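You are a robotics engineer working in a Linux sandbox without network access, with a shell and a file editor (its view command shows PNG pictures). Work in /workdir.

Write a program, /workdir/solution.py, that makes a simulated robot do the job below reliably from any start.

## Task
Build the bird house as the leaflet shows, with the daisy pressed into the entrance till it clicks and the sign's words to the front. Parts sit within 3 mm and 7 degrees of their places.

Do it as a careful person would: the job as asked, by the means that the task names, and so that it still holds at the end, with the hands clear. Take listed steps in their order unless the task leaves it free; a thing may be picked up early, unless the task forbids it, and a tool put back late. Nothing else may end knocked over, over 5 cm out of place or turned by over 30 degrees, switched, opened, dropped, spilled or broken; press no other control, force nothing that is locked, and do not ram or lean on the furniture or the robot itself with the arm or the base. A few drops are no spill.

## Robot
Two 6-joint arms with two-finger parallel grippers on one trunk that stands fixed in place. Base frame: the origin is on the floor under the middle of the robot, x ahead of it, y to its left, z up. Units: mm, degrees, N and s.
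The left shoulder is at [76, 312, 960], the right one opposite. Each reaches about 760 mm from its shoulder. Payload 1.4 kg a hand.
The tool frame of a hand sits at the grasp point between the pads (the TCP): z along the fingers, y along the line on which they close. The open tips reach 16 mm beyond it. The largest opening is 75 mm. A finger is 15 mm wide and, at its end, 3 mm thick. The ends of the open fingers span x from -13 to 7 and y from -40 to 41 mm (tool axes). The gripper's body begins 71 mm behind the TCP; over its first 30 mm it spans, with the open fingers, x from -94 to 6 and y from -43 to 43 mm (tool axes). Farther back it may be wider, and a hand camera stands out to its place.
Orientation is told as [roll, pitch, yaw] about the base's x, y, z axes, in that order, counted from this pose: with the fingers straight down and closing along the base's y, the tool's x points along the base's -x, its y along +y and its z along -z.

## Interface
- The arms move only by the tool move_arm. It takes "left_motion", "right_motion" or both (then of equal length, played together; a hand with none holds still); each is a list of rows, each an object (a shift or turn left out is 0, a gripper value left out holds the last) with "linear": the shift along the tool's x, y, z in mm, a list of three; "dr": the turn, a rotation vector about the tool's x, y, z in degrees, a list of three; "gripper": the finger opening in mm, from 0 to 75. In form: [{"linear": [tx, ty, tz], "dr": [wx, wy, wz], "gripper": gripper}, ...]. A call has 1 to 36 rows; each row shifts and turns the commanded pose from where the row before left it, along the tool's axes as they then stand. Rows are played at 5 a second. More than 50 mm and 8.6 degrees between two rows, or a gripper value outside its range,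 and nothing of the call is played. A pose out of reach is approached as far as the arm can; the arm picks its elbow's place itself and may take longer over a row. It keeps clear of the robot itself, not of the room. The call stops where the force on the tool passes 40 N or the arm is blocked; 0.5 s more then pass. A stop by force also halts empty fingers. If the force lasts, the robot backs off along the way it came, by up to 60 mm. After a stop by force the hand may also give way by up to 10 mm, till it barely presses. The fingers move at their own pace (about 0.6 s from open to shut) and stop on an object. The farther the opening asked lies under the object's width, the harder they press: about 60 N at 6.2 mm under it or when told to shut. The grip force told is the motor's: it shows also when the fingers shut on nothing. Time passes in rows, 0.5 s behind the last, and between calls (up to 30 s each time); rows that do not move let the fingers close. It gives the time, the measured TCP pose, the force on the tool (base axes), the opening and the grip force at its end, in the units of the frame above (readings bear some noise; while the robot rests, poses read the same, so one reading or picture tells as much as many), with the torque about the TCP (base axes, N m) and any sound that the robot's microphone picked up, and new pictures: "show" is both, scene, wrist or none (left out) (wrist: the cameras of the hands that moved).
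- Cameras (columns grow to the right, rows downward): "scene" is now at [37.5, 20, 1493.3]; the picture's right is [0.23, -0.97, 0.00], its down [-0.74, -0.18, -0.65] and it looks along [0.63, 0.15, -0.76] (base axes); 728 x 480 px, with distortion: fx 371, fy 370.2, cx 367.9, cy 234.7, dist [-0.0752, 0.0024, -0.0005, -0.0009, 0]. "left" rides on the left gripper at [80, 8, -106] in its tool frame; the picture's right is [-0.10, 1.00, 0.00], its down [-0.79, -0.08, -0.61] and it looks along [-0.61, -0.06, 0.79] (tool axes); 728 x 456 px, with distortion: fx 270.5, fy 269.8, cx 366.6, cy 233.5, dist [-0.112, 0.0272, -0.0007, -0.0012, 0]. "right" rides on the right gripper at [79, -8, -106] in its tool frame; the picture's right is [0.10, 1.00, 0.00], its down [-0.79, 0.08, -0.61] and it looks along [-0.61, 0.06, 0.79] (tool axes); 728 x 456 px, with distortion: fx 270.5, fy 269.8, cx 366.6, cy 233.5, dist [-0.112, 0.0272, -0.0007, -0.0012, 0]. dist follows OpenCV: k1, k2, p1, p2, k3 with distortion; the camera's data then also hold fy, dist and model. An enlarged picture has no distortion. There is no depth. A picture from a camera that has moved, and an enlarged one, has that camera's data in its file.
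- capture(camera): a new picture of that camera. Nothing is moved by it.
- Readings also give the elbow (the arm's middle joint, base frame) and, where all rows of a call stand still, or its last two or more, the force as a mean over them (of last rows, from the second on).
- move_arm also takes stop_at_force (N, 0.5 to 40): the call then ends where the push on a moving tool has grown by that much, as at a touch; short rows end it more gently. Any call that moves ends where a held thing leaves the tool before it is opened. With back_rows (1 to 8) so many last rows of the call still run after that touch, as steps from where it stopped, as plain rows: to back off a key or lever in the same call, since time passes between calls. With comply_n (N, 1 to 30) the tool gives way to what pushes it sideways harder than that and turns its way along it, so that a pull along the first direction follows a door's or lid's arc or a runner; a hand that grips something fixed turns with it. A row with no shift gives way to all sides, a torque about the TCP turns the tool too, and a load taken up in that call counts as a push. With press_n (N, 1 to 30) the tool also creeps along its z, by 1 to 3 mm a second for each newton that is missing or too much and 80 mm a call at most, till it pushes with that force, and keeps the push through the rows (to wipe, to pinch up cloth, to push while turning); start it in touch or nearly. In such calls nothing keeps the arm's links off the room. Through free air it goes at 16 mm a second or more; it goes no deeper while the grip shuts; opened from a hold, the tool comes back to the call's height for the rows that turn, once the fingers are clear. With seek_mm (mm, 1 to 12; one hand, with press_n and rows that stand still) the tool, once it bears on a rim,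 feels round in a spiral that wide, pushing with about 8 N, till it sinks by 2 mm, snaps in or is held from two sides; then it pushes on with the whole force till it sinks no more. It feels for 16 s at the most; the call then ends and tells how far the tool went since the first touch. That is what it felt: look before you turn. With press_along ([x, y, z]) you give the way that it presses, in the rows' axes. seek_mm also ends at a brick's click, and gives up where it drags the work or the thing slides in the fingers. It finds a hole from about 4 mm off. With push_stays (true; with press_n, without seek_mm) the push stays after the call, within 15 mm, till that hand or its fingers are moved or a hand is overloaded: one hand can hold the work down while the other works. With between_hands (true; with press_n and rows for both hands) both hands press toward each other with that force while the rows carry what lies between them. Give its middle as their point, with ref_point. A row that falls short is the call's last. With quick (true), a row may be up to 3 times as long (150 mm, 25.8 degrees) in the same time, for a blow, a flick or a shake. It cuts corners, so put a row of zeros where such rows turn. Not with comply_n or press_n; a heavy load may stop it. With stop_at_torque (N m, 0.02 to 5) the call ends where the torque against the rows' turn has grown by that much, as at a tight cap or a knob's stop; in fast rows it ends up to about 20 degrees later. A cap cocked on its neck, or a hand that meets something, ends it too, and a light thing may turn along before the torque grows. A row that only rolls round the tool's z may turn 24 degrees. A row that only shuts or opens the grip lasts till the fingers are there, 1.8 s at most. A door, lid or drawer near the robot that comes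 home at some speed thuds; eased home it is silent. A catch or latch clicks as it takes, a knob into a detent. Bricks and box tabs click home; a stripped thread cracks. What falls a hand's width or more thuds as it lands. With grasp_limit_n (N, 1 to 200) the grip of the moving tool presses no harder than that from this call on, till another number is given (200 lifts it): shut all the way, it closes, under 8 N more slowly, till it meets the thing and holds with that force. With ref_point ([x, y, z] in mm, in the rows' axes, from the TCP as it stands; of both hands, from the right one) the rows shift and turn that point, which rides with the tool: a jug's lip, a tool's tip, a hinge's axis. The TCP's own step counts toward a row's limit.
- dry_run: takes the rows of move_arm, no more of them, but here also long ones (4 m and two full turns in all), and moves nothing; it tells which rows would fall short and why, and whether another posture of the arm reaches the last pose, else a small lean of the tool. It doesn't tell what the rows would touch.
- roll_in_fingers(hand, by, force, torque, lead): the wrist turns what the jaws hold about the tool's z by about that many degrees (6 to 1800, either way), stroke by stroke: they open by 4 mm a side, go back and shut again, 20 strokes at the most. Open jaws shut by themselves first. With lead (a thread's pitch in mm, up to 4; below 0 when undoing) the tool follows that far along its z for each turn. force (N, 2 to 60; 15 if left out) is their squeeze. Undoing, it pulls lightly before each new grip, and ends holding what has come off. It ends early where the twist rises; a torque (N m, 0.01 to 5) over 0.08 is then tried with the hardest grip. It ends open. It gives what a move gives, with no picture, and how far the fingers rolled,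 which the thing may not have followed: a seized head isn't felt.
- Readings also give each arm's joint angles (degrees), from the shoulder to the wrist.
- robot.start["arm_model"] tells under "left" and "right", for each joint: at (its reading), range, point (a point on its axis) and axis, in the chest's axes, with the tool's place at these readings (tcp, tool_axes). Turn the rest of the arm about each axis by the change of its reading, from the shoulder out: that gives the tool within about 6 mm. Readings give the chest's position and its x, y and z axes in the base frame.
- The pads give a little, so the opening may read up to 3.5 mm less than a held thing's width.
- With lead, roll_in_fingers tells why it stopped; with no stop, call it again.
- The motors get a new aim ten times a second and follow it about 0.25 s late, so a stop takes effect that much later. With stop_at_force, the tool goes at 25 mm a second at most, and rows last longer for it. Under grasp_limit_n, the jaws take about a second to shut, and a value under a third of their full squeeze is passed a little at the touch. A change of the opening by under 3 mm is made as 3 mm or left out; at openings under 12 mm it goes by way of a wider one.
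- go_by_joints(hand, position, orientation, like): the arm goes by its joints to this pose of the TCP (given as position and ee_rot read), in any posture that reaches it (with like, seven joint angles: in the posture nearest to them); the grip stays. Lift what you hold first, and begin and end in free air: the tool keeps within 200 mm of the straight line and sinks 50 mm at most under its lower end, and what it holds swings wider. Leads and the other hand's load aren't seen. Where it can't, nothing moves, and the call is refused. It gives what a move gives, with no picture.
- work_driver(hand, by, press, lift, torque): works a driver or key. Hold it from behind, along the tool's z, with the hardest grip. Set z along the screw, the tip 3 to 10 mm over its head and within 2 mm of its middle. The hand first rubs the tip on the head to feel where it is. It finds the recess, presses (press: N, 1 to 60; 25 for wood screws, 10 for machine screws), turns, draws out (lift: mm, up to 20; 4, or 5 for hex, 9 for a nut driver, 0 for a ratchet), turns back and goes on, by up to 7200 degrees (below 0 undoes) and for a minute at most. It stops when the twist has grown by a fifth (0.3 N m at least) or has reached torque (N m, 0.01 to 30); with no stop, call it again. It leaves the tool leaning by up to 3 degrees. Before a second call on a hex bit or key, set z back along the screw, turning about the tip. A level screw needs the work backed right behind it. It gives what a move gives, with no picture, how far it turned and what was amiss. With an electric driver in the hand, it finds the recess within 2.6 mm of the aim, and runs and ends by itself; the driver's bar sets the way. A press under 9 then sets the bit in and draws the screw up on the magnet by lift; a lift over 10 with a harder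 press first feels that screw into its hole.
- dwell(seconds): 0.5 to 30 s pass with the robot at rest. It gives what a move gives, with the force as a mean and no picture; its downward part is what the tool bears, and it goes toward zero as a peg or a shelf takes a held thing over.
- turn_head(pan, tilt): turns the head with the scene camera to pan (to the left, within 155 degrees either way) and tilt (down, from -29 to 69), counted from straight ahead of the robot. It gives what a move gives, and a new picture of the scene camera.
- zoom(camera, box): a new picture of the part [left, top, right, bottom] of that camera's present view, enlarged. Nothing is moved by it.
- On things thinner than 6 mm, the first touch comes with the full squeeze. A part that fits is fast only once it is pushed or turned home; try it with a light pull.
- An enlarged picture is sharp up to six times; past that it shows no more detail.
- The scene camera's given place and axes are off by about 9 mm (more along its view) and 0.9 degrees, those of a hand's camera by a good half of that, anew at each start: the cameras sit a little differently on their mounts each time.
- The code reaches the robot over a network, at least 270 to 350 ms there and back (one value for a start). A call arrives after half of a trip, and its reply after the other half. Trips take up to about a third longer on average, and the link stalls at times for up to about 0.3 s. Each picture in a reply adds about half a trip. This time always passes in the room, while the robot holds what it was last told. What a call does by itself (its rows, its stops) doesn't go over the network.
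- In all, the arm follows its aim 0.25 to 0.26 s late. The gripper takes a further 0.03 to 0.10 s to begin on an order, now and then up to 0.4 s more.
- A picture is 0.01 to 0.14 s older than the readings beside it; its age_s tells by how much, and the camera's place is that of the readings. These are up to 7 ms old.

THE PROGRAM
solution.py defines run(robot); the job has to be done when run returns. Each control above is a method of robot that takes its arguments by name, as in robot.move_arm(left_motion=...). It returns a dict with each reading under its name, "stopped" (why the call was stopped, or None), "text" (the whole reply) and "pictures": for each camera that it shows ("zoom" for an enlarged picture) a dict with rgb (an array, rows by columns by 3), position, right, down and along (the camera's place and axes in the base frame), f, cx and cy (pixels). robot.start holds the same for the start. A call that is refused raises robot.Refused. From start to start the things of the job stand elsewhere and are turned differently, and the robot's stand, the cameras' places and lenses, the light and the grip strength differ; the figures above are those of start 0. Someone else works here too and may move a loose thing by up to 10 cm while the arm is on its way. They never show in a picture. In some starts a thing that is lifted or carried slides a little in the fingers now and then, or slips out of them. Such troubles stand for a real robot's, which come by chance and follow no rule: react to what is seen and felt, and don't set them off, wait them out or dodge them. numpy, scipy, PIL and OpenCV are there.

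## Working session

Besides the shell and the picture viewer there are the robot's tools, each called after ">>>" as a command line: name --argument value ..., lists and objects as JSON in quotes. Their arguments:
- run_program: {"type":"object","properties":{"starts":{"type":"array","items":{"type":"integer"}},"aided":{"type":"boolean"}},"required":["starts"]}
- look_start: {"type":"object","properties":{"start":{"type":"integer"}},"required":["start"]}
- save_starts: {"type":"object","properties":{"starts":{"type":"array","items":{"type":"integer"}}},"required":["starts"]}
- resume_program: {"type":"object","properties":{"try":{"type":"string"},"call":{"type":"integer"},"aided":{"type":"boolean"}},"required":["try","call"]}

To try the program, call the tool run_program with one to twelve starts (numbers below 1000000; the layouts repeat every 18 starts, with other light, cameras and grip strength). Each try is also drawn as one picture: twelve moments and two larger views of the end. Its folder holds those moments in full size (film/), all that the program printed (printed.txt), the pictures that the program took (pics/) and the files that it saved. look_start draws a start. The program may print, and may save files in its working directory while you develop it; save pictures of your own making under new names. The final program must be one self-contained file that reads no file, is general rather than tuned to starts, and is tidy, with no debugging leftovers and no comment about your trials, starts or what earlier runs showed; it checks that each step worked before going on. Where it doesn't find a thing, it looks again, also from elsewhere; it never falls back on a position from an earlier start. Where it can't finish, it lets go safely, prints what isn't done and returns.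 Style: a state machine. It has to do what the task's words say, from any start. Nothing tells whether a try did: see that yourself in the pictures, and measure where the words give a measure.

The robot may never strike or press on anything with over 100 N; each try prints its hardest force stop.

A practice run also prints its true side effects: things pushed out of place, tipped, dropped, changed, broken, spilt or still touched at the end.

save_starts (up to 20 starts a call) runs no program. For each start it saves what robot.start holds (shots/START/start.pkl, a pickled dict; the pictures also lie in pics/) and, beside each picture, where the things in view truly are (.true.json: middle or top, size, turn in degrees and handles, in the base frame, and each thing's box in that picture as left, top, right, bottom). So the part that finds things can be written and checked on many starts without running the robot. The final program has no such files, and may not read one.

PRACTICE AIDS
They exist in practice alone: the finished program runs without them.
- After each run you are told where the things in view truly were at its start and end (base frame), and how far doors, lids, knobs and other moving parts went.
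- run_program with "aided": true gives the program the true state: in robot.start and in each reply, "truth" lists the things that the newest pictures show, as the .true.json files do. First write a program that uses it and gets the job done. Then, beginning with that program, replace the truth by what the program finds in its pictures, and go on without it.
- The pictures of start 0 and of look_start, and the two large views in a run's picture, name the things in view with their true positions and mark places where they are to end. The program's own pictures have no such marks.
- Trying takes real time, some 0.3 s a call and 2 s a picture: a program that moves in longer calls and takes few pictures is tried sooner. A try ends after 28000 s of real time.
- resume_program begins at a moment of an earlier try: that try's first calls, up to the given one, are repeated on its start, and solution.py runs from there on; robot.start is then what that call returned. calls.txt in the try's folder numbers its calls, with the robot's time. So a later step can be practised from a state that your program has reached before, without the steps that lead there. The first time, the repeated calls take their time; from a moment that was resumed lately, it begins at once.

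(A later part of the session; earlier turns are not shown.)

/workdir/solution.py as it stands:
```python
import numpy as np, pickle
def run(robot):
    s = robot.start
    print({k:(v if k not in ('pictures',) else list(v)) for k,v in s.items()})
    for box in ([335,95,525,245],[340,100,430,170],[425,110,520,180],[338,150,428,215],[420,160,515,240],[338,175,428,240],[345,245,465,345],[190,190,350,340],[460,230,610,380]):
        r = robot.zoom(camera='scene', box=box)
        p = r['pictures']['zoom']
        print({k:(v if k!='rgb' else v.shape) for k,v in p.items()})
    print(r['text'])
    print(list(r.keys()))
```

View /workdir/runs/002_start0/pics/001_zoom.png

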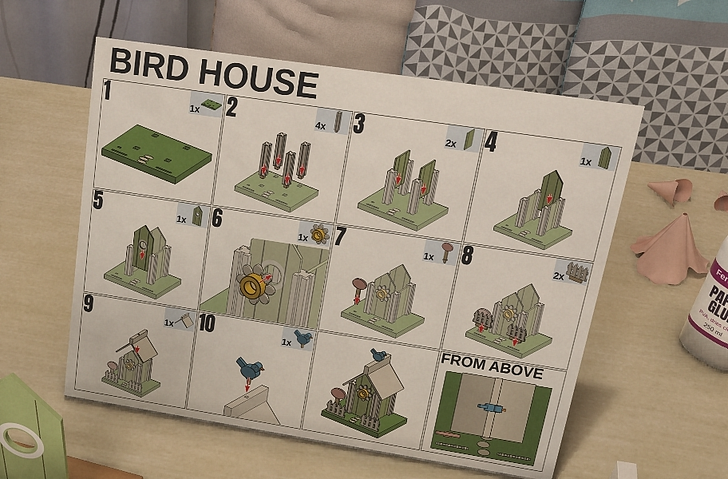

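View /workdir/runs/002_start0/pics/002_zoom.png

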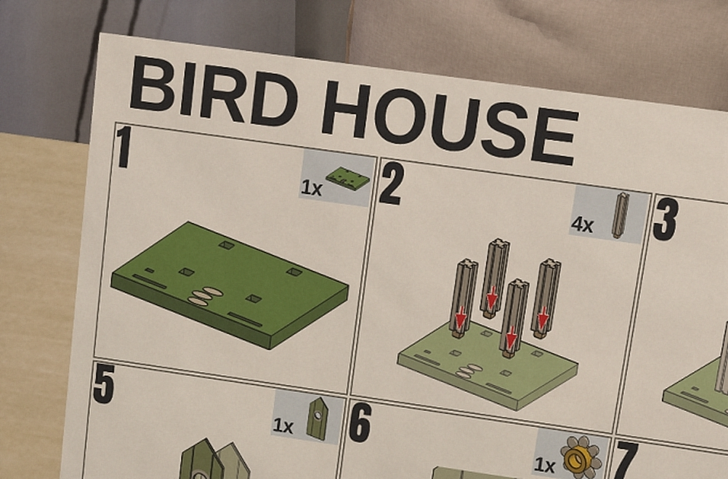

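View /workdir/runs/002_start0/pics/003_zoom.png

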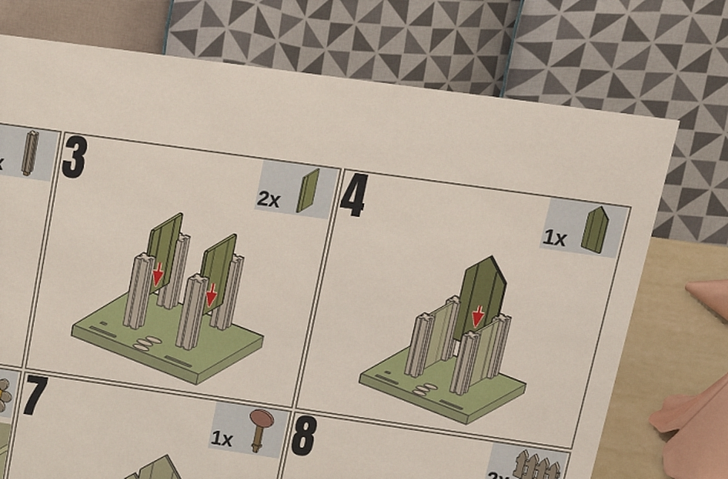

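View /workdir/runs/002_start0/pics/004_zoom.png

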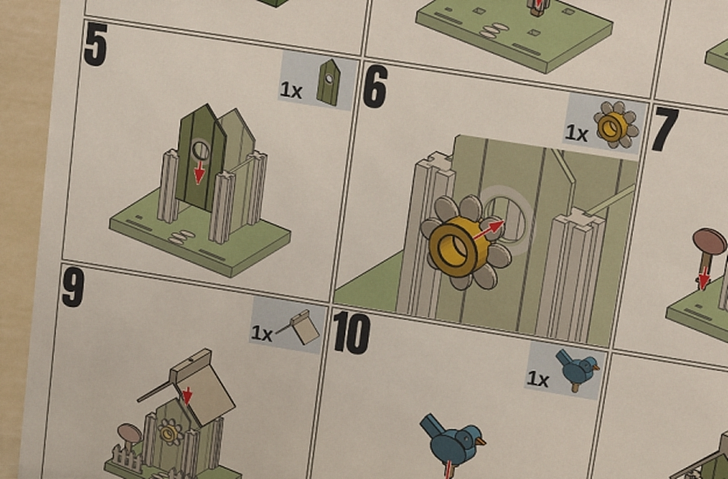

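View /workdir/runs/002_start0/pics/005_zoom.png

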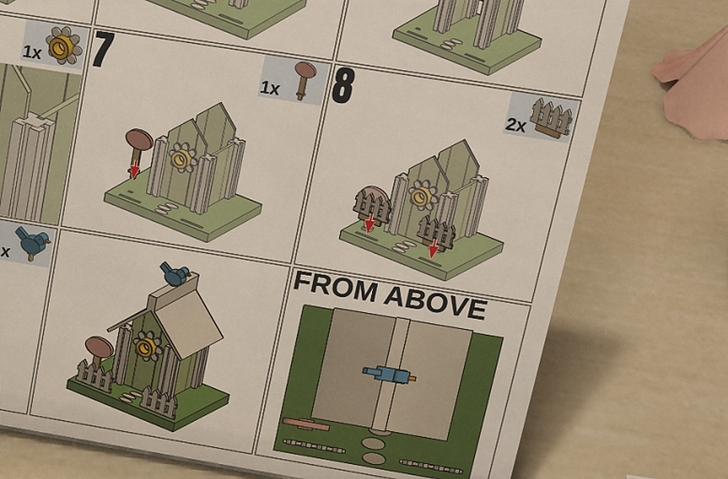

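View /workdir/runs/002_start0/pics/006_zoom.png

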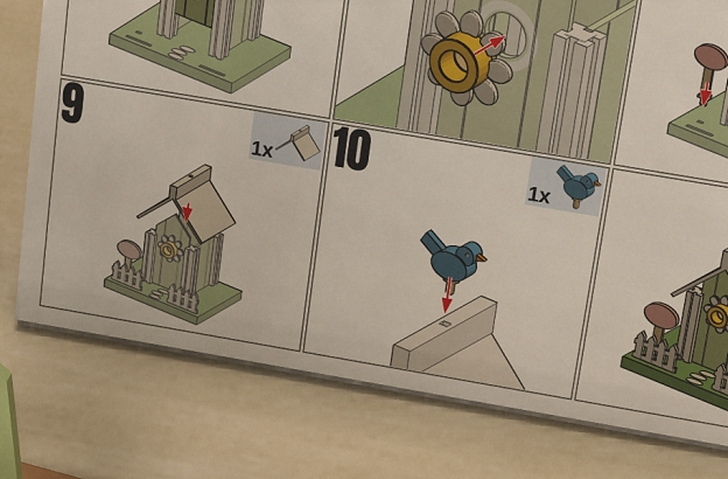

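View /workdir/runs/002_start0/pics/007_zoom.png

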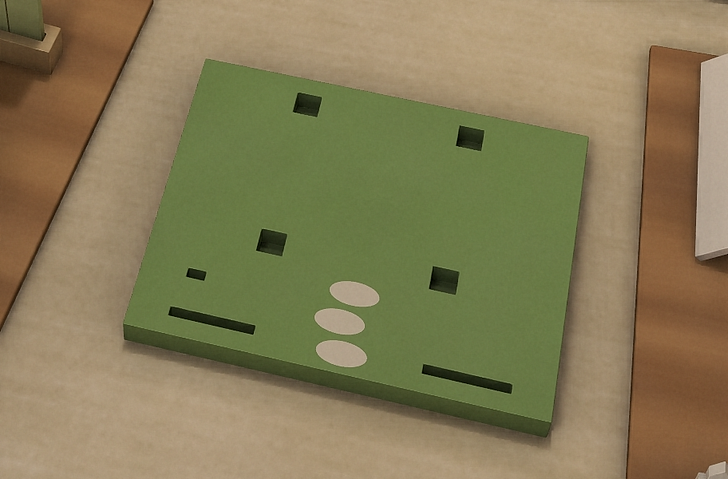

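View /workdir/runs/002_start0/pics/008_zoom.png

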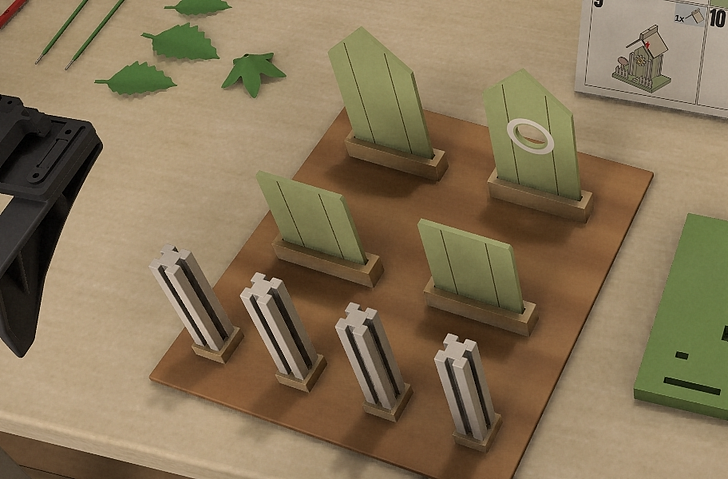

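View /workdir/runs/002_start0/pics/009_zoom.png

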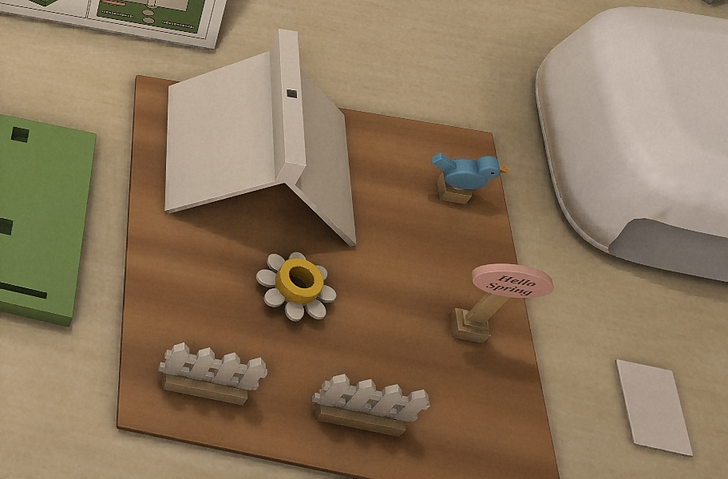

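View /workdir/runs/002_start0/film.png

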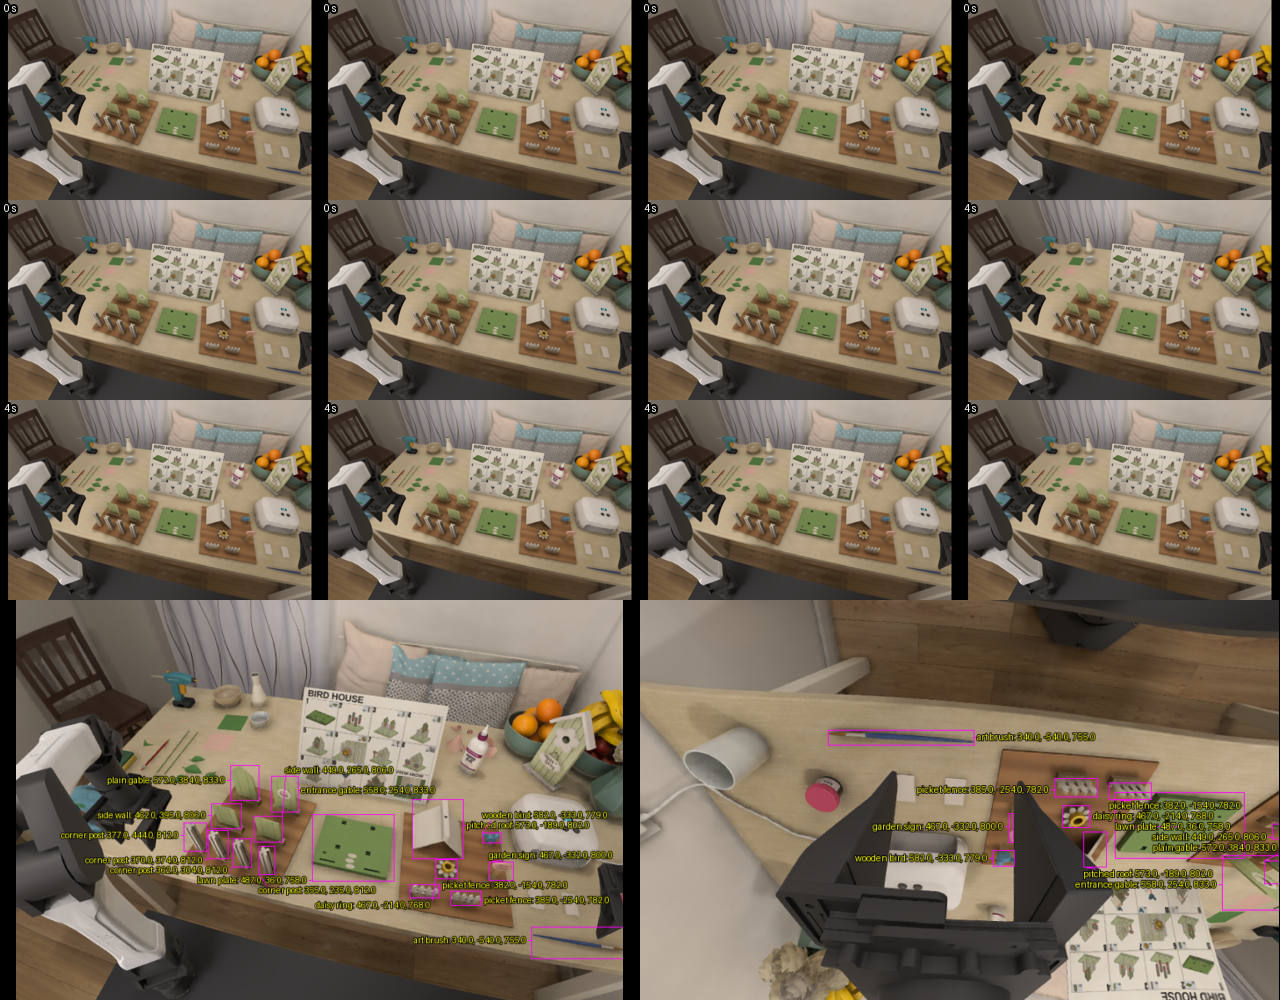

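```bash
cd /workdir && mkdir -p dev && python3 - <<'EOF'
import pickle, numpy as np, cv2, json
ims=[]
for i in range(18):
    s=pickle.load(open(f'shots/{i}/start.pkl','rb'))
    ims.append(cv2.cvtColor(s['pictures']['scene']['rgb'],cv2.COLOR_RGB2BGR))
    t=json.load(open(f'shots/{i}/pics/000_scene.true.json'))
    print(i, s['head pan, tilt'], s['left_position'], s['right_position'], s['chest position'], s['pictures']['scene']['position'], s['pictures']['scene']['f'], s['pictures']['left']['f'], s['pictures']['right']['f'])
    for th in t['things']:
        print('    ', th['name'], th['centre'], th['yaw'], th['size'], th['foot_top_z']) if i in (1,2) else None
for k in range(3):
    rows=[np.hstack(ims[6*k+2*j:6*k+2*j+2]) for j in range(3)]
    cv2.imwrite(f'dev/starts{k}.png', np.vstack(rows))
print(s['pictures']['scene'].keys())
EOF
```

```text
0 [13.5, 49.3] [255.8, 472.5, 968.7] [267.1, -452.1, 989.1] [0.1, 0.2, 960.0] [  37.5   20.  1493.3] 371.0 270.5 270.5
1 [7.7, 60.6] [253.0, 473.1, 968.8] [314.5, -112.5, 969.3] [-0.1, 0.1, 960.1] [  25.7    9.8 1477.8] 351.5 270.5 270.5
     lawn plate [385.0, 25.0, 758.0] -6.0 [200.0, 160.0, 16.0] [750.0, 766.0]
     corner post [282.0, 452.0, 812.0] -88.0 [20.0, 20.0, 111.0] [757.0, 868.0]
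     corner post [284.0, 382.0, 812.0] -88.0 [20.0, 20.0, 111.0] [757.0, 868.0]
     corner post [287.0, 312.0, 812.0] -88.0 [20.0, 20.0, 111.0] [757.0, 868.0]
     corner post [290.0, 242.0, 812.0] -88.0 [20.0, 20.0, 111.0] [757.0, 868.0]
     side wall [373.0, 415.0, 806.0] -88.0 [71.0, 100.0, 4.0] [756.0, 856.0]
     side wall [378.0, 286.0, 806.0] -88.0 [71.0, 100.0, 4.0] [756.0, 856.0]
     plain gable [483.0, 420.0, 833.0] -88.0 [71.0, 154.0, 4.0] [756.0, 910.0]
     entrance gable [488.0, 290.0, 833.0] -88.0 [71.0, 154.0, 4.0] [756.0, 910.0]
     pitched roof [490.0, -195.0, 802.0] -89.0 [139.0, 122.0, 92.0] [756.0, 848.0]
     picket fence [299.0, -159.0, 782.0] -89.0 [64.0, 5.0, 51.0] [757.0, 808.0]
     picket fence [302.0, -259.0, 782.0] -89.0 [64.0, 5.0, 51.0] [757.0, 808.0]
     garden sign [384.0, -337.0, 800.0] -89.0 [48.0, 11.0, 88.0] [756.0, 844.0]
     wooden bird [458.0, -357.0, 763.0] 107.0 [53.0, 14.0, 45.0] [756.0, 770.0]
     daisy ring [386.0, -142.0, 768.0] -2.0 [54.0, 54.0, 24.0] [756.0, 780.0]
     roof board [411.0, -241.0, 759.0] -89.0 [280.0, 300.0, 18.0] [750.0, 768.0]
2 [4.0, 59.9] [238.9, 491.9, 969.1] [282.1, -432.9, 966.9] [0.0, -0.0, 960.0] [  27.     5.1 1478.7] 369.4 270.5 270.5
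     lawn plate [557.0, 98.0, 758.0] 179.0 [200.0, 160.0, 16.0] [750.0, 766.0]
     corner post [420.0, 497.0, 812.0] -90.0 [20.0, 20.0, 111.0] [757.0, 868.0]
     corner post [420.0, 427.0, 812.0] -90.0 [20.0, 20.0, 111.0] [757.0, 868.0]
     corner post [421.0, 357.0, 812.0] -90.0 [20.0, 20.0, 111.0] [757.0, 868.0]
     corner post [421.0, 287.0, 812.0] -90.0 [20.0, 20.0, 111.0] [757.0, 868.0]
     side wall [510.0, 457.0, 806.0] -90.0 [71.0, 100.0, 4.0] [756.0, 856.0]
     side wall [511.0, 327.0, 806.0] -90.0 [71.0, 100.0, 4.0] [756.0, 856.0]
     plain gable [620.0, 458.0, 833.0] -90.0 [71.0, 154.0, 4.0] [756.0, 910.0]
     entrance gable [621.0, 328.0, 833.0] -90.0 [71.0, 154.0, 4.0] [756.0, 910.0]
     pitched roof [615.0, -149.0, 802.0] -92.0 [139.0, 122.0, 92.0] [756.0, 848.0]
     picket fence [427.0, -103.0, 782.0] -92.0 [64.0, 5.0, 51.0] [757.0, 808.0]
     picket fence [423.0, -203.0, 782.0] -92.0 [64.0, 5.0, 51.0] [757.0, 808.0]
     garden sign [501.0, -285.0, 800.0] -92.0 [48.0, 11.0, 88.0] [756.0, 844.0]
     wooden bird [674.0, -299.0, 778.0] -23.0 [53.0, 14.0, 45.0] [756.0, 801.0]
     daisy ring [494.0, -148.0, 768.0] 70.0 [54.0, 54.0, 24.0] [756.0, 780.0]
     art brush [390.0, -490.0, 755.0] -90.0 [225.0, 9.0, 10.0] [750.0, 760.0]
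3 [7.3, 64.4] [266.8, 460.3, 967.8] [306.6, -301.6, 968.5] [0.0, -0.1, 959.9] [  20.3    8.5 1473.1] 379.7 270.5 270.5
4 [2.6, 60.8] [313.8, 116.9, 997.3] [297.0, -154.0, 969.2] [0.1, 0.2, 959.8] [  25.9    3.3 1477.5] 410.6 270.5 270.5
5 [13.4, 57.3] [340.1, 258.7, 997.9] [322.2, -88.4, 968.5] [-0.1, 0.1, 960.0] [  28.4   17.7 1482. ] 374.8 270.5 270.5
6 [-2.5, 56.7] [276.6, 445.7, 969.4] [304.6, -301.1, 970.1] [-0.0, -0.1, 959.8] [  31.2   -3.4 1482.8] 375.7 270.5 270.5
7 [-16.3, 63.8] [287.4, 430.6, 969.6] [327.6, -221.8, 969.9] [-0.1, 0.1, 960.1] [  19.   -19.  1473.8] 362.6 270.5 270.5
8 [4.2, 64.9] [254.4, 477.1, 970.0] [271.1, -455.2, 968.0] [-0.1, 0.0, 960.0] [  20.1    4.8 1472.5] 421.1 270.5 270.5
9 [2.4, 55.6] [273.4, 449.7, 967.9] [307.2, -128.9, 970.2] [0.1, -0.2, 960.0] [  32.6    3.3 1484.3] 418.4 270.5 270.5
10 [1.6, 51.7] [247.6, 479.2, 1010.6] [273.5, -444.1, 1012.6] [0.1, 0.0, 960.1] [  37.3    2.3 1489.8] 351.5 270.5 270.5
11 [-6.2, 55.2] [274.4, 449.9, 971.8] [249.4, -476.4, 969.1] [0.2, -0.2, 960.0] [  32.6   -8.6 1484.8] 396.1 270.5 270.5
12 [1.1, 64.0] [286.0, 172.4, 1006.4] [306.9, -299.8, 1005.9] [0.1, -0.0, 960.1] [2.1500e+01 1.4000e+00 1.4736e+03] 362.0 270.5 270.5
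13 [-7.4, 62.0] [290.8, 417.1, 968.9] [305.8, -301.1, 969.8] [0.1, 0.0, 960.1] [  23.8   -9.1 1476. ] 352.2 270.5 270.5
14 [0.6, 59.2] [268.4, 452.0, 999.5] [253.2, -472.0, 967.8] [0.1, 0.0, 960.0] [2.9800e+01 9.0000e-01 1.4768e+03] 394.9 270.5 270.5
15 [12.1, 63.9] [301.2, 143.9, 970.1] [306.5, -300.0, 969.6] [0.0, -0.1, 960.0] [  20.1   14.2 1473.6] 416.6 270.5 270.5
16 [-4.8, 60.7] [289.6, 417.3, 967.3] [284.9, -174.6, 1025.6] [0.0, -0.1, 960.1] [  25.8   -6.  1477.5] 408.9 270.5 270.5
17 [1.5, 61.1] [306.3, 133.4, 969.2] [305.3, -299.8, 968.3] [-0.0, 0.1, 960.0] [  25.6    1.9 1477.2] 387.9 270.5 270.5
dict_keys(['position', 'right', 'down', 'along', 'f', 'cx', 'cy', 'fy', 'dist', 'model', 'age_s', 'rgb'])
```

View /workdir/dev/starts0.png

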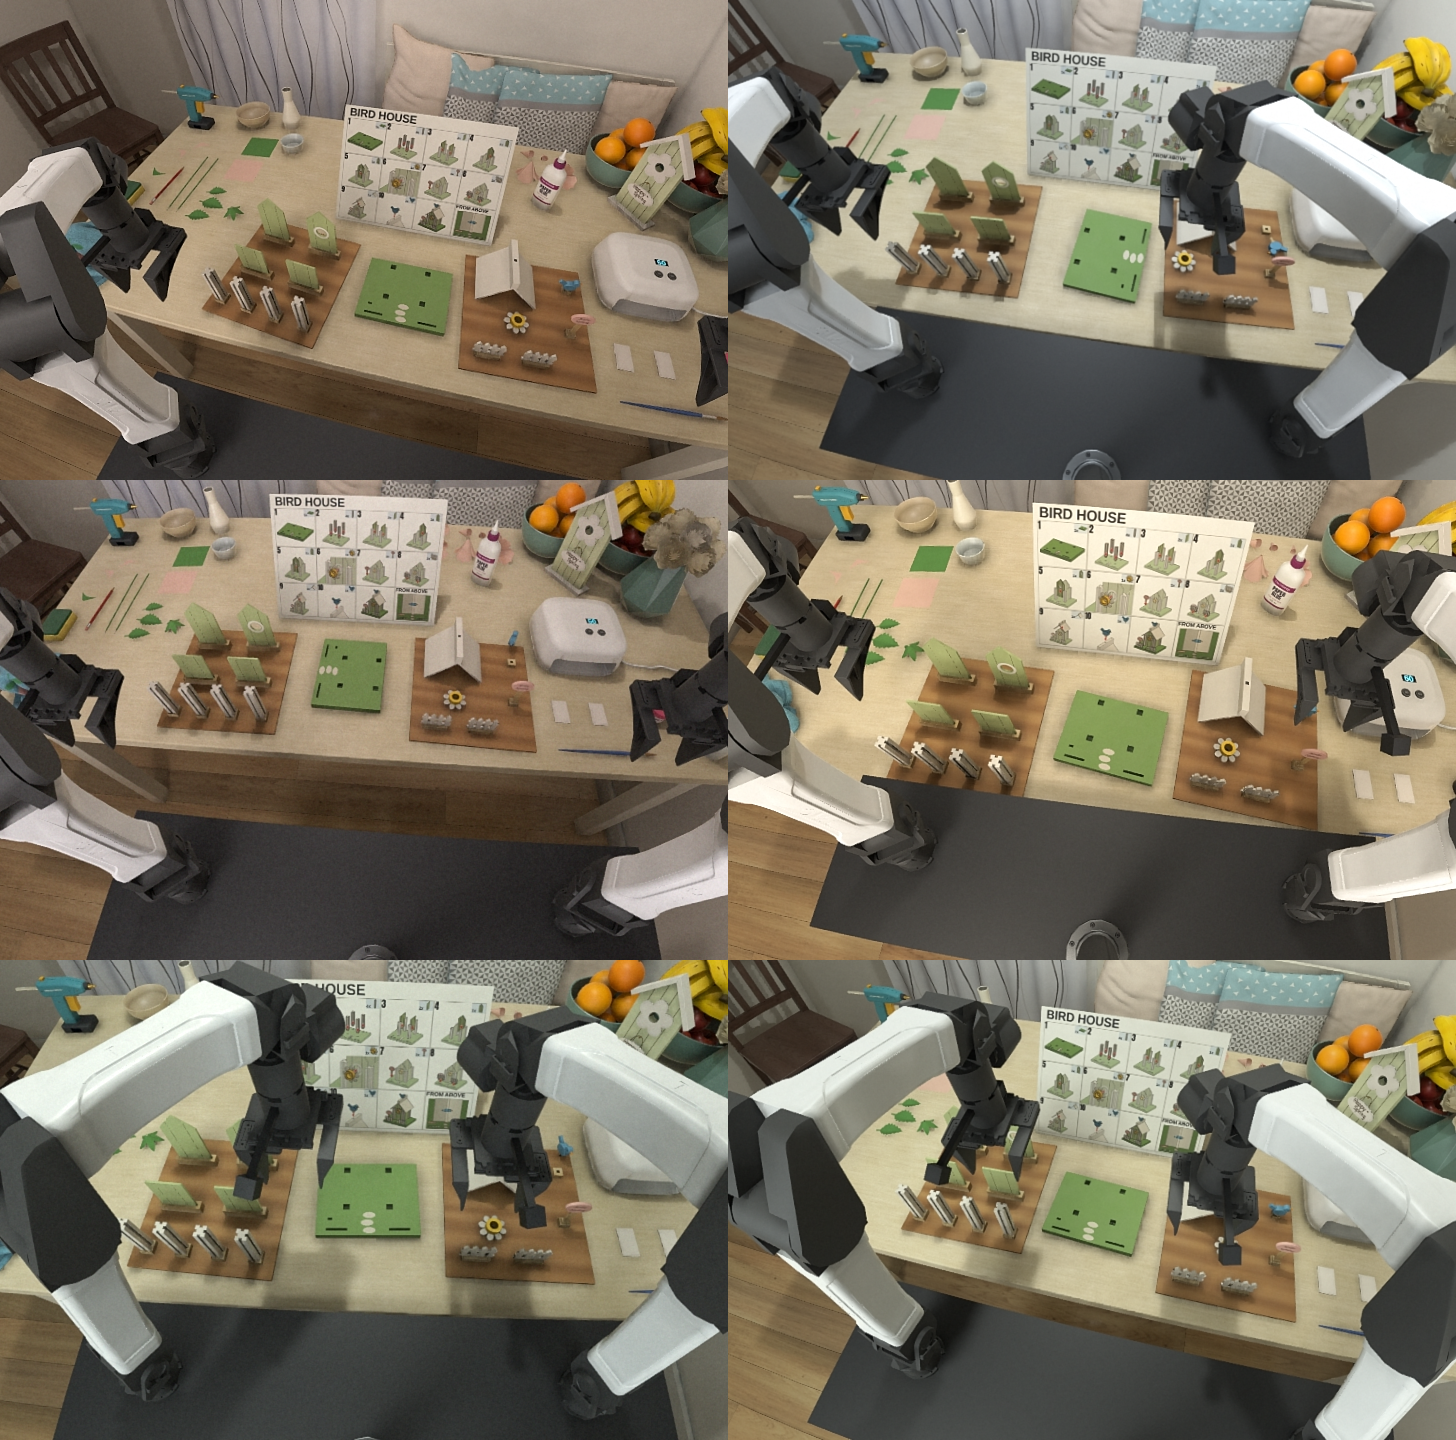

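View /workdir/dev/starts1.png

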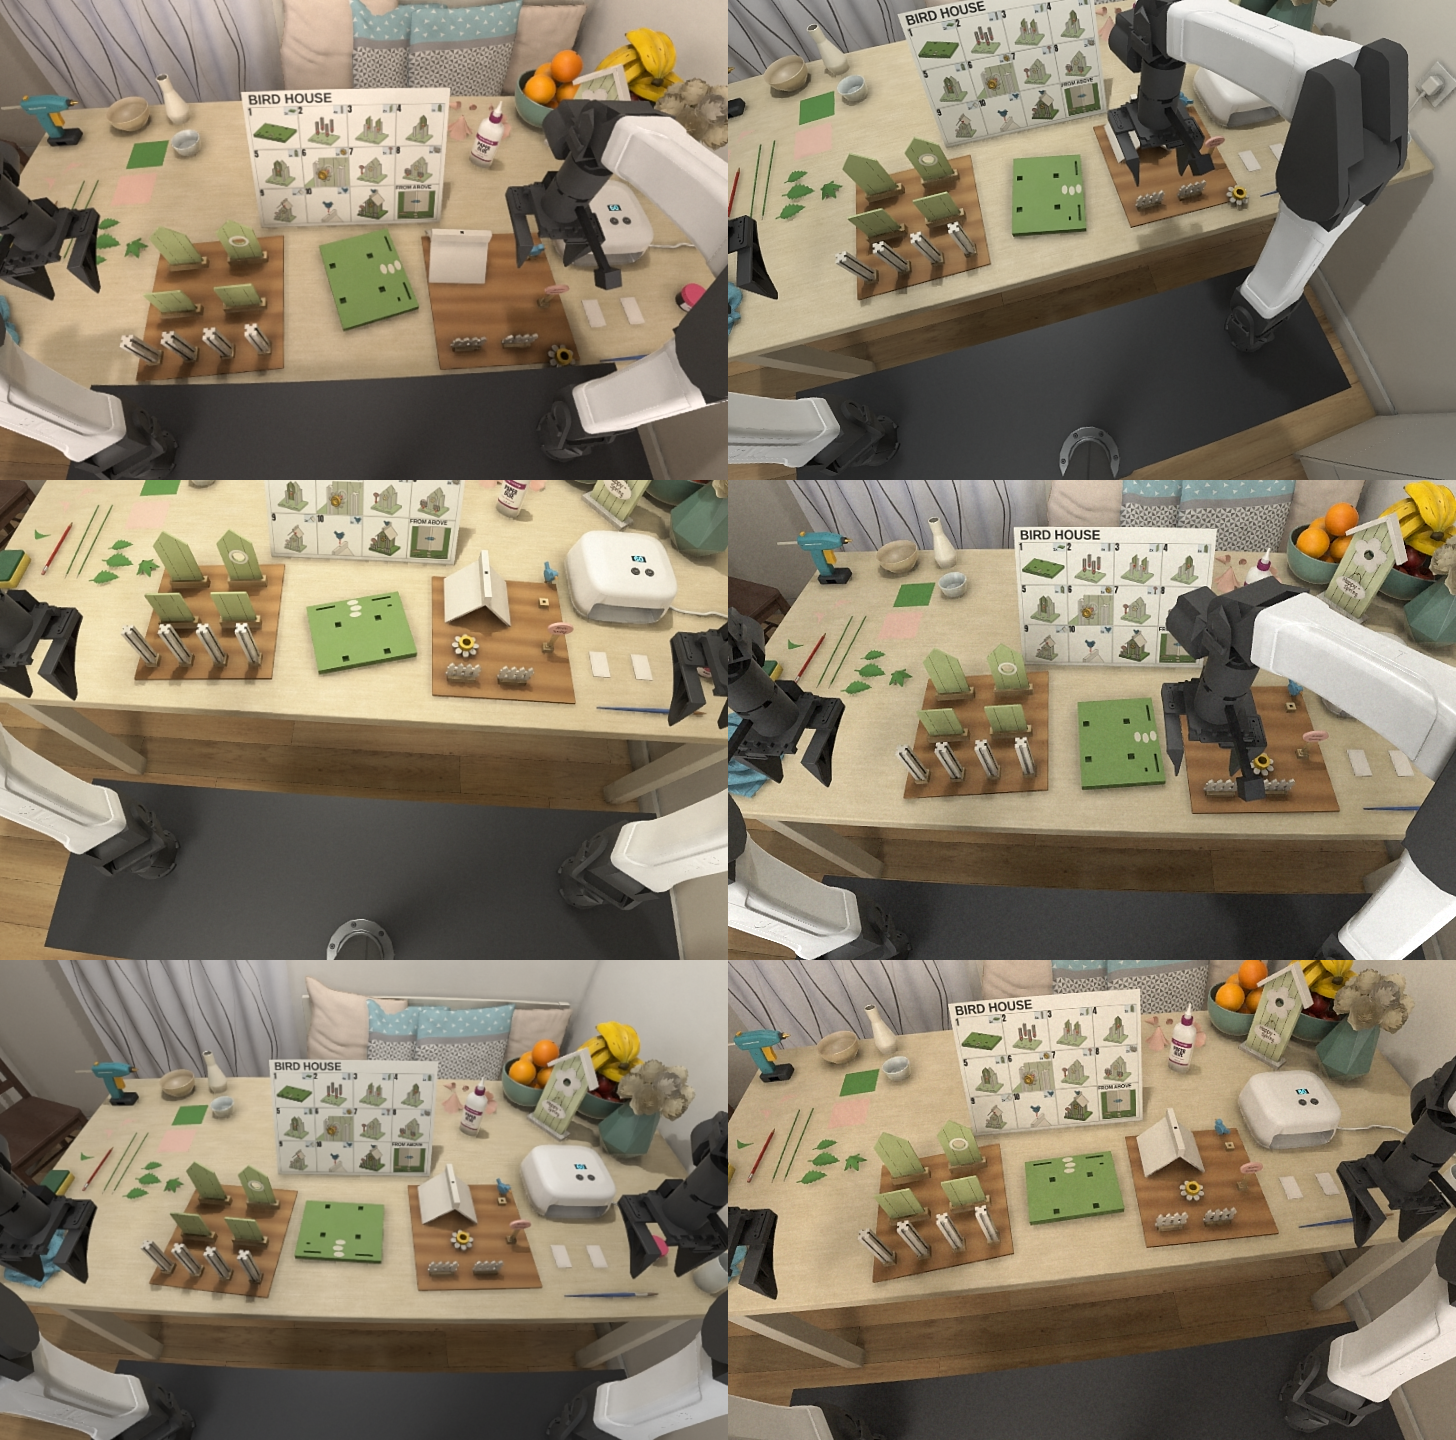

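View /workdir/dev/starts2.png

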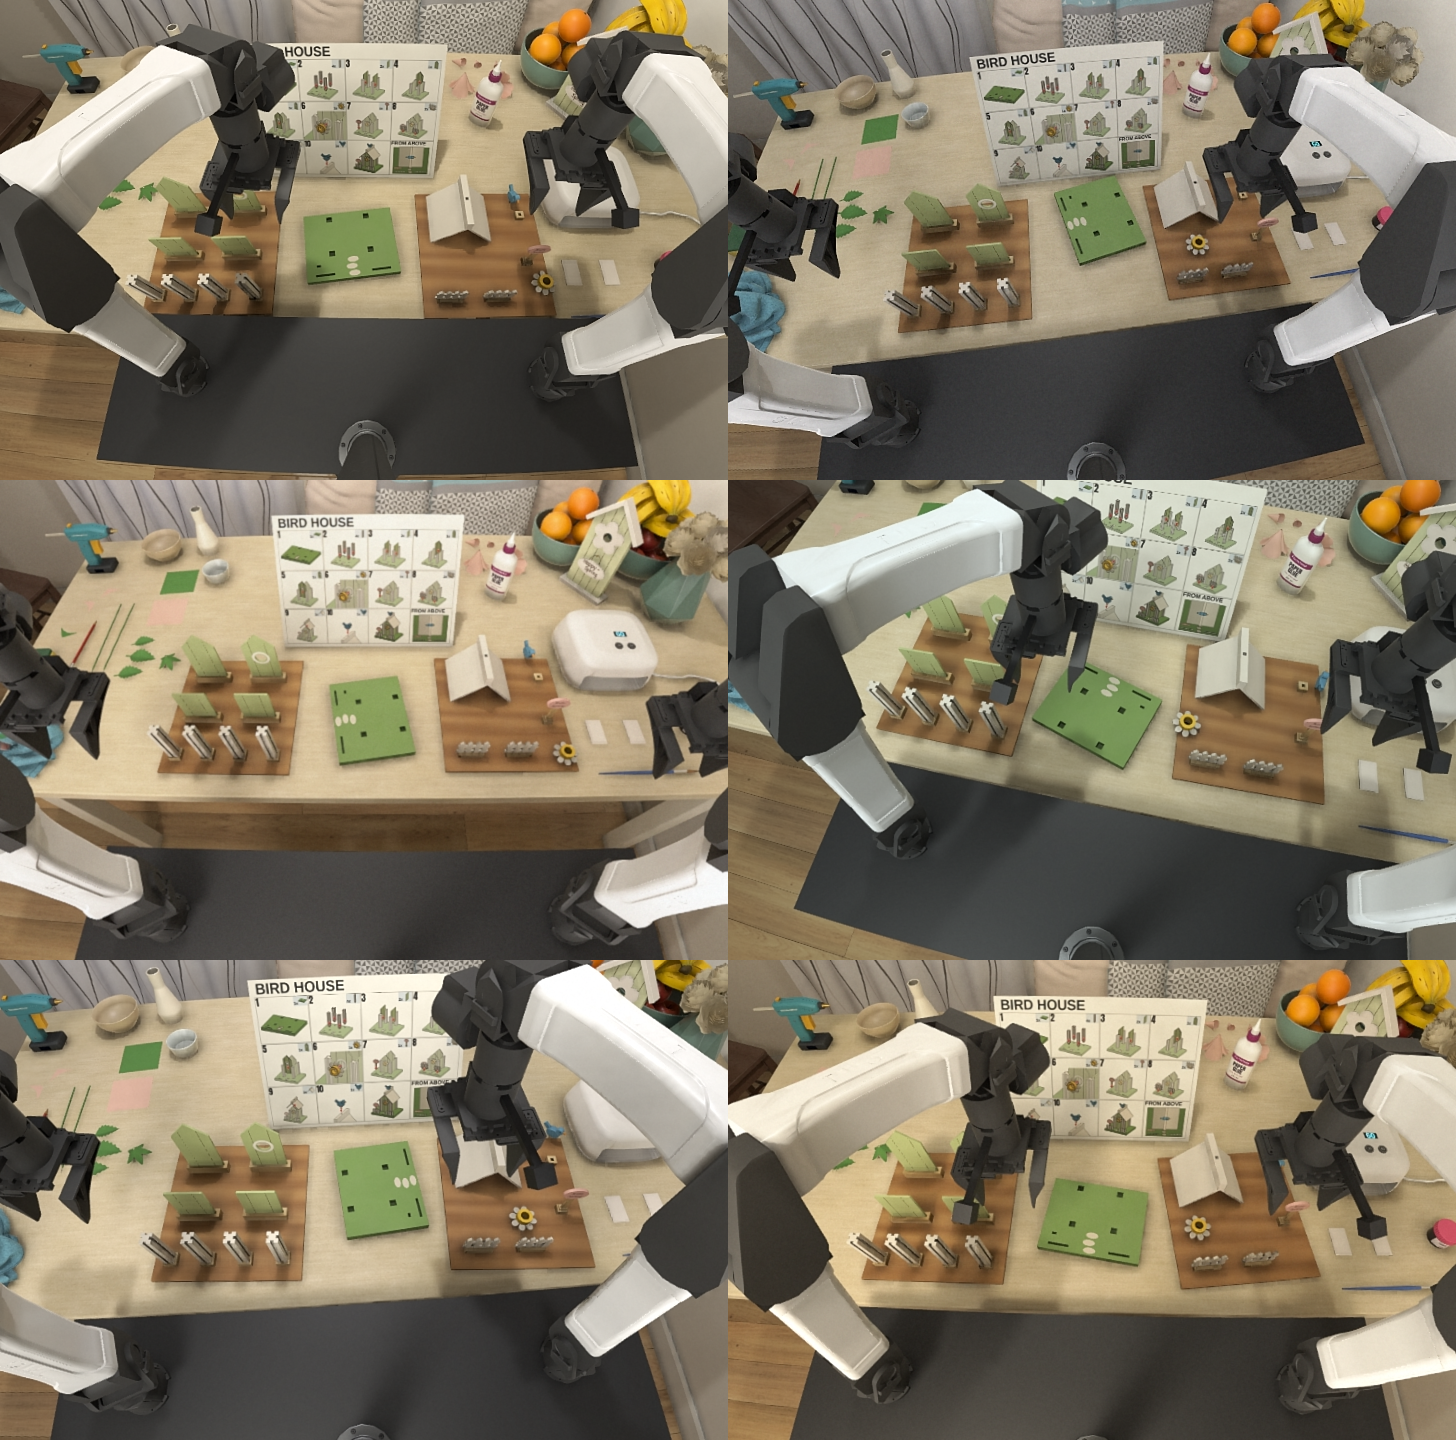

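```bash
cd /workdir && python3 - <<'EOF'
import pickle, numpy as np, cv2, json
for i in range(18):
    things={}
    for cam in ('scene','left','right'):
        t=json.load(open(f'shots/{i}/pics/000_{cam}.true.json'))
        for th in t['things']:
            things[(th['name'],tuple(th['centre']))]=th
    out=[]
    seen=set()
    for (n,c),th in things.items():
        if n in ('art brush',): continue
        if n in seen and n in ('corner post','side wall','picket fence'): continue
        seen.add(n)
        if n in ('side wall','plain gable'): continue
        out.append(f"{n.split()[-1]}({c[0]:.0f},{c[1]:.0f},{c[2]:.0f}|{th['yaw']:.0f}"+(f" t{th['tilt']}" if th['tilt'] not in (0,) and n!='entrance gable' else '')+(f" z{th['foot_top_z']}" if n=='wooden bird' else '')+(f" {th['size']}" if 'board' in n else '')+")")
    print(i,' '.join(out))
EOF
```

```text
0 plate(487,36,758|-91) post(377,444,812|-96) gable(558,254,833|-96) roof(573,-189,802|-89) fence(382,-154,782|-89) sign(467,-332,800|-89) bird(582,-333,779|-89 z[756.0, 801.0]) ring(467,-214,768|-94)
1 plate(385,25,758|-6) post(282,452,812|-88) gable(488,290,833|-88) roof(490,-195,802|-89) fence(299,-159,782|-89) sign(384,-337,800|-89) bird(458,-357,763|107 t90 z[756.0, 770.0]) ring(386,-142,768|-2) board(411,-241,759|-89 [280.0, 300.0, 18.0])
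2 plate(557,98,758|179) post(420,497,812|-90) gable(621,328,833|-90) roof(615,-149,802|-92) fence(427,-103,782|-92) sign(501,-285,800|-92) bird(674,-299,778|-23 z[756.0, 801.0]) ring(494,-148,768|70)
3 plate(331,16,758|-99) post(224,416,812|-92) gable(417,238,833|-92) roof(436,-233,802|-96) fence(252,-172,782|-96) sign(311,-360,800|-96) bird(425,-376,779|-96 z[756.0, 801.0]) ring(325,-214,768|32) board(352,-269,759|-96 [280.0, 300.0, 18.0])
4 plate(410,16,758|-88) post(288,426,812|-93) gable(480,247,833|-93) roof(486,-233,802|-91) fence(297,-188,782|-91) sign(373,-370,800|-91) bird(538,-393,778|-162 z[756.0, 801.0]) ring(354,-225,768|-152) board(405,-276,759|-91 [280.0, 300.0, 18.0])
5 plate(438,105,758|-94) post(337,483,812|-88) gable(542,319,833|-88) roof(516,-145,802|-90) fence(326,-105,782|-90) sign(406,-285,800|-90) bird(521,-288,779|-90 z[756.0, 801.0]) ring(412,-183,768|-94) board(436,-190,759|-90 [280.0, 300.0, 18.0])
6 plate(396,-26,758|15) post(233,387,812|-86) gable(445,231,833|-86) roof(442,-221,799|-4 t3) fence(235,-210,782|-90) sign(315,-390,800|-90) bird(430,-394,779|-90 z[756.0, 801.0]) ring(199,-391,768|156) board(345,-295,759|-90 [280.0, 300.0, 18.0])
7 plate(478,-51,758|-11) post(381,350,812|-89) gable(583,182,833|-89) roof(575,-300,802|-90) fence(385,-260,782|-90) sign(465,-440,800|-90) bird(650,-454,772|34 z[750.0, 795.0]) ring(350,-466,768|-155) board(495,-345,759|-90 [280.0, 300.0, 18.0])
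8 plate(533,44,758|106) post(436,457,812|-86) gable(646,300,833|-86) roof(625,-200,802|-90) fence(435,-160,782|-90) sign(515,-340,800|-90) bird(702,-363,772|-160 z[750.0, 795.0]) ring(505,-170,768|-90)
9 plate(477,-12,758|6) post(381,370,812|-84) gable(597,220,833|-84) roof(559,-237,802|-88) fence(368,-202,782|-88) sign(452,-380,800|-88) bird(605,-391,778|-162 z[756.0, 801.0]) ring(426,-289,768|-77) board(480,-284,759|-88 [280.0, 300.0, 18.0])
10 plate(501,76,758|-93) post(386,466,812|-95) gable(572,281,833|-95) roof(584,-189,802|-88) fence(393,-155,782|-88) sign(478,-332,800|-88) bird(624,-337,778|-149 z[756.0, 801.0]) ring(473,-212,768|-177)
11 plate(550,-13,758|92) post(415,366,812|-84) gable(633,219,833|-84) roof(613,-246,802|-91) fence(424,-203,782|-91) sign(501,-384,800|-91) bird(656,-378,778|24 z[756.0, 801.0]) ring(501,-268,768|-120)
12 plate(350,42,758|-82) post(223,446,812|-88) gable(429,283,833|-88) roof(418,-203,802|-89) fence(227,-168,782|-89) sign(312,-346,800|-89) bird(468,-333,778|-167 z[756.0, 801.0]) ring(260,-373,768|-1) board(339,-250,759|-89 [280.0, 300.0, 18.0])
13 plate(456,-74,758|-168) post(279,340,812|-91) gable(476,167,833|-91) roof(465,-292,802|-91) fence(276,-250,782|-91) sign(354,-431,800|-91) bird(572,-418,757|91 t90 z[750.0, 764.0]) ring(351,-286,768|-29) board(385,-336,759|-91 [280.0, 300.0, 18.0])
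14 plate(472,0,758|-171) post(380,410,812|-91) gable(578,238,833|-91) roof(575,-250,802|-90) fence(385,-210,782|-90) sign(465,-390,800|-90) bird(644,-379,778|-170 z[756.0, 801.0]) ring(380,-409,768|0)
15 plate(369,77,758|71) post(285,460,812|-90) gable(485,290,833|-90) roof(494,-174,802|-89) fence(304,-137,782|-89) sign(387,-316,800|-89) bird(506,-348,778|-14 z[756.0, 801.0]) ring(371,-95,768|-90) board(415,-220,759|-89 [280.0, 300.0, 18.0])
16 plate(418,-63,758|5) post(289,336,812|-93) gable(481,156,833|-93) roof(462,-291,802|-94) fence(275,-239,782|-94) sign(343,-424,800|-94) bird(521,-451,778|-134 z[756.0, 801.0]) ring(326,-338,768|-20) board(394,226,763|-93 [280.0, 300.0, 26.0])
17 plate(375,7,758|-99) post(277,422,812|-90) gable(478,254,833|-90) roof(475,-231,802|-84) fence(282,-210,782|-84) sign(379,-382,800|-84) bird(514,-388,778|-173 z[756.0, 801.0]) ring(359,-200,768|-170) board(399,-284,759|-84 [280.0, 300.0, 18.0])
```

```bash
cd /workdir
cat > dev/base.py <<'EOF'
import numpy as np, cv2, pickle, time
from scipy.spatial.transform import Rotation as Rot
R0=np.diag([-1.,1,-1])
def T_(R,p):
    T=np.eye(4);T[:3,:3]=R;T[:3,3]=p;return T
def inv(T):
    return T_(T[:3,:3].T,-T[:3,:3].T@T[:3,3])
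def rpy(r,p,y): return Rot.from_euler('xyz',[r,p,y],degrees=True).as_matrix()@R0
def rv(R): return Rot.from_matrix(R).as_rotvec(degrees=True)
def rm(v): return Rot.from_rotvec(np.asarray(v,float),degrees=True).as_matrix()
def pose(r,h): return T_(rpy(*r[h+'_ee_rot']),r[h+'_position'])
def rows_to(A,B,step=30,ang=7,n=None):
    w=rv(A[:3,:3].T@B[:3,:3]);d=B[:3,3]-A[:3,3]
    n=n or int(max(1,np.ceil(np.linalg.norm(d)/step),np.ceil(np.linalg.norm(w)/ang)))
    rows=[];R=A[:3,:3]
    for i in range(n):
        rows.append({'linear':(R.T@d/n).tolist(),'dr':(w/n).tolist()});R=R@rm(w/n)
    return rows
np.set_printoptions(precision=2,suppress=True,linewidth=160)
EOF
python3 - <<'EOF'
import cv2, numpy as np
im=cv2.imread('/workdir/runs/002_start0/pics/007_zoom.png')
src=np.float32([[123.5,323.5],[551,421.5],[587.5,136],[205.5,58.5]])
S=5
dst=np.float32([[10,170],[210,170],[210,10],[10,10]])*S
H=cv2.getPerspectiveTransform(src,dst)
w=cv2.warpPerspective(im,H,(220*S,180*S),flags=cv2.INTER_CUBIC)
for x in range(-100,101,10):
    cv2.line(w,((x+110)*S,0),((x+110)*S,15),(0,0,255),1);cv2.putText(w,str(x),((x+110)*S-10,28),0,0.4,(0,0,0))
for y in range(-80,81,10):
    cv2.line(w,(0,(90-y)*S),(15,(90-y)*S),(0,0,255),1);cv2.putText(w,str(y),(16,(90-y)*S+4),0,0.4,(0,0,0))
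cv2.imwrite('/workdir/dev/v.png',w)
g=w[...,1].astype(int)
for m in ((g<75),(w[...,2]>140)&(w[...,0]>110)):
    n,l,st,c=cv2.connectedComponentsWithStats(m.astype(np.uint8))
    for s in st[1:]:
        if 300<s[4]<20000: print('x',(s[0]-.5)/S-110,(s[0]+s[2]-.5)/S-110,'y',90-(s[1]+s[3]-.5)/S,90-(s[1]-.5)/S)
EOF
```

```text
x -48.7 -35.7 y 57.9 70.9
x 35.69999999999999 48.69999999999999 y 57.7 70.7
x -48.9 -35.900000000000006 y -26.299999999999997 -13.5
x 35.5 48.5 y -26.700000000000003 -13.700000000000003
x -78.1 -69.1 y -48.69999999999999 -43.5
x -81.3 -39.900000000000006 y -70.69999999999999 -65.5
x 39.30000000000001 80.69999999999999 y -70.9 -65.69999999999999
x -110.1 -88.9 y 70.3 90.1
x -65.7 -60.1 y 86.3 90.1
x -59.9 -51.7 y 86.9 90.1
x -49.9 -40.099999999999994 y 85.7 90.1
x -11.5 4.099999999999994 y 84.5 90.1
x 32.69999999999999 39.900000000000006 y 87.3 90.1
x 82.9 89.9 y 86.7 90.1
x 90.1 109.9 y 76.5 90.1
x -10.099999999999994 13.700000000000003 y -44.30000000000001 -31.5
x -14.299999999999997 9.700000000000003 y -60.30000000000001 -47.5
x -10.299999999999997 13.700000000000003 y -76.5 -63.5
x 102.9 109.9 y -89.9 -78.5
x -110.1 -102.9 y -89.9 -82.1
```

```bash
cd /workdir && cat dev/base.py - > solution.py <<'EOF'
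def run(robot):
    t0=time.time()
    r=robot.start
    log=[]
    cmd={h:pose(r,h) for h in ('left','right')}
    def go(h,B,**kw):
        nonlocal r
        rows=rows_to(cmd[h],B)
        t=time.time()
        r=robot.move_arm(**{h+'_motion':rows},**kw)
        cmd[h]=B
        M=pose(r,h)
        print(h,'t',r['time_s'],'real %.1f'%(time.time()-t),'n',len(rows),'cmd',B[:3,3],'err',M[:3,3]-B[:3,3],'rot',rv(M[:3,:3]@B[:3,:3].T),'F',r[h+'_force'],r['stopped'])
        log.append((h,B,r))
    h='left'
    go(h,T_(rpy(0,0,0),[330,300,1000]))
    go(h,T_(rpy(0,0,0),[470,40,1000]),show='both')
    print(r['text'])
    go(h,T_(rpy(0,0,0),[470,40,880]),show='wrist')
    for k in range(3): go(h,cmd[h].copy())
    for ax in range(3):
        for s in [1]*8+[-1]*8:
            B=cmd[h].copy();B[ax,3]+=s*1.0
            go(h,B)
    go(h,T_(rpy(0,0,-45),[470,40,880]),show='wrist')
    go(h,T_(rpy(0,0,-90),[470,40,880]),show='wrist')
    go(h,T_(rpy(0,0,0),[470,40,820]),show='wrist')
    t=time.time()
    z=robot.zoom(camera='left',box=[200,100,530,330]);print('zoom',time.time()-t)
    r=robot.move_arm(left_motion=[{'gripper':20}],show='wrist');print(r['text'])
    z=robot.zoom(camera='left',box=[270,150,460,290])
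    r=robot.move_arm(left_motion=[{'gripper':0}],show='both');print(r['text'])
    z=robot.zoom(camera='left',box=[270,150,460,290])
    print('total',time.time()-t0)
EOF
```

```text
(no output)
```

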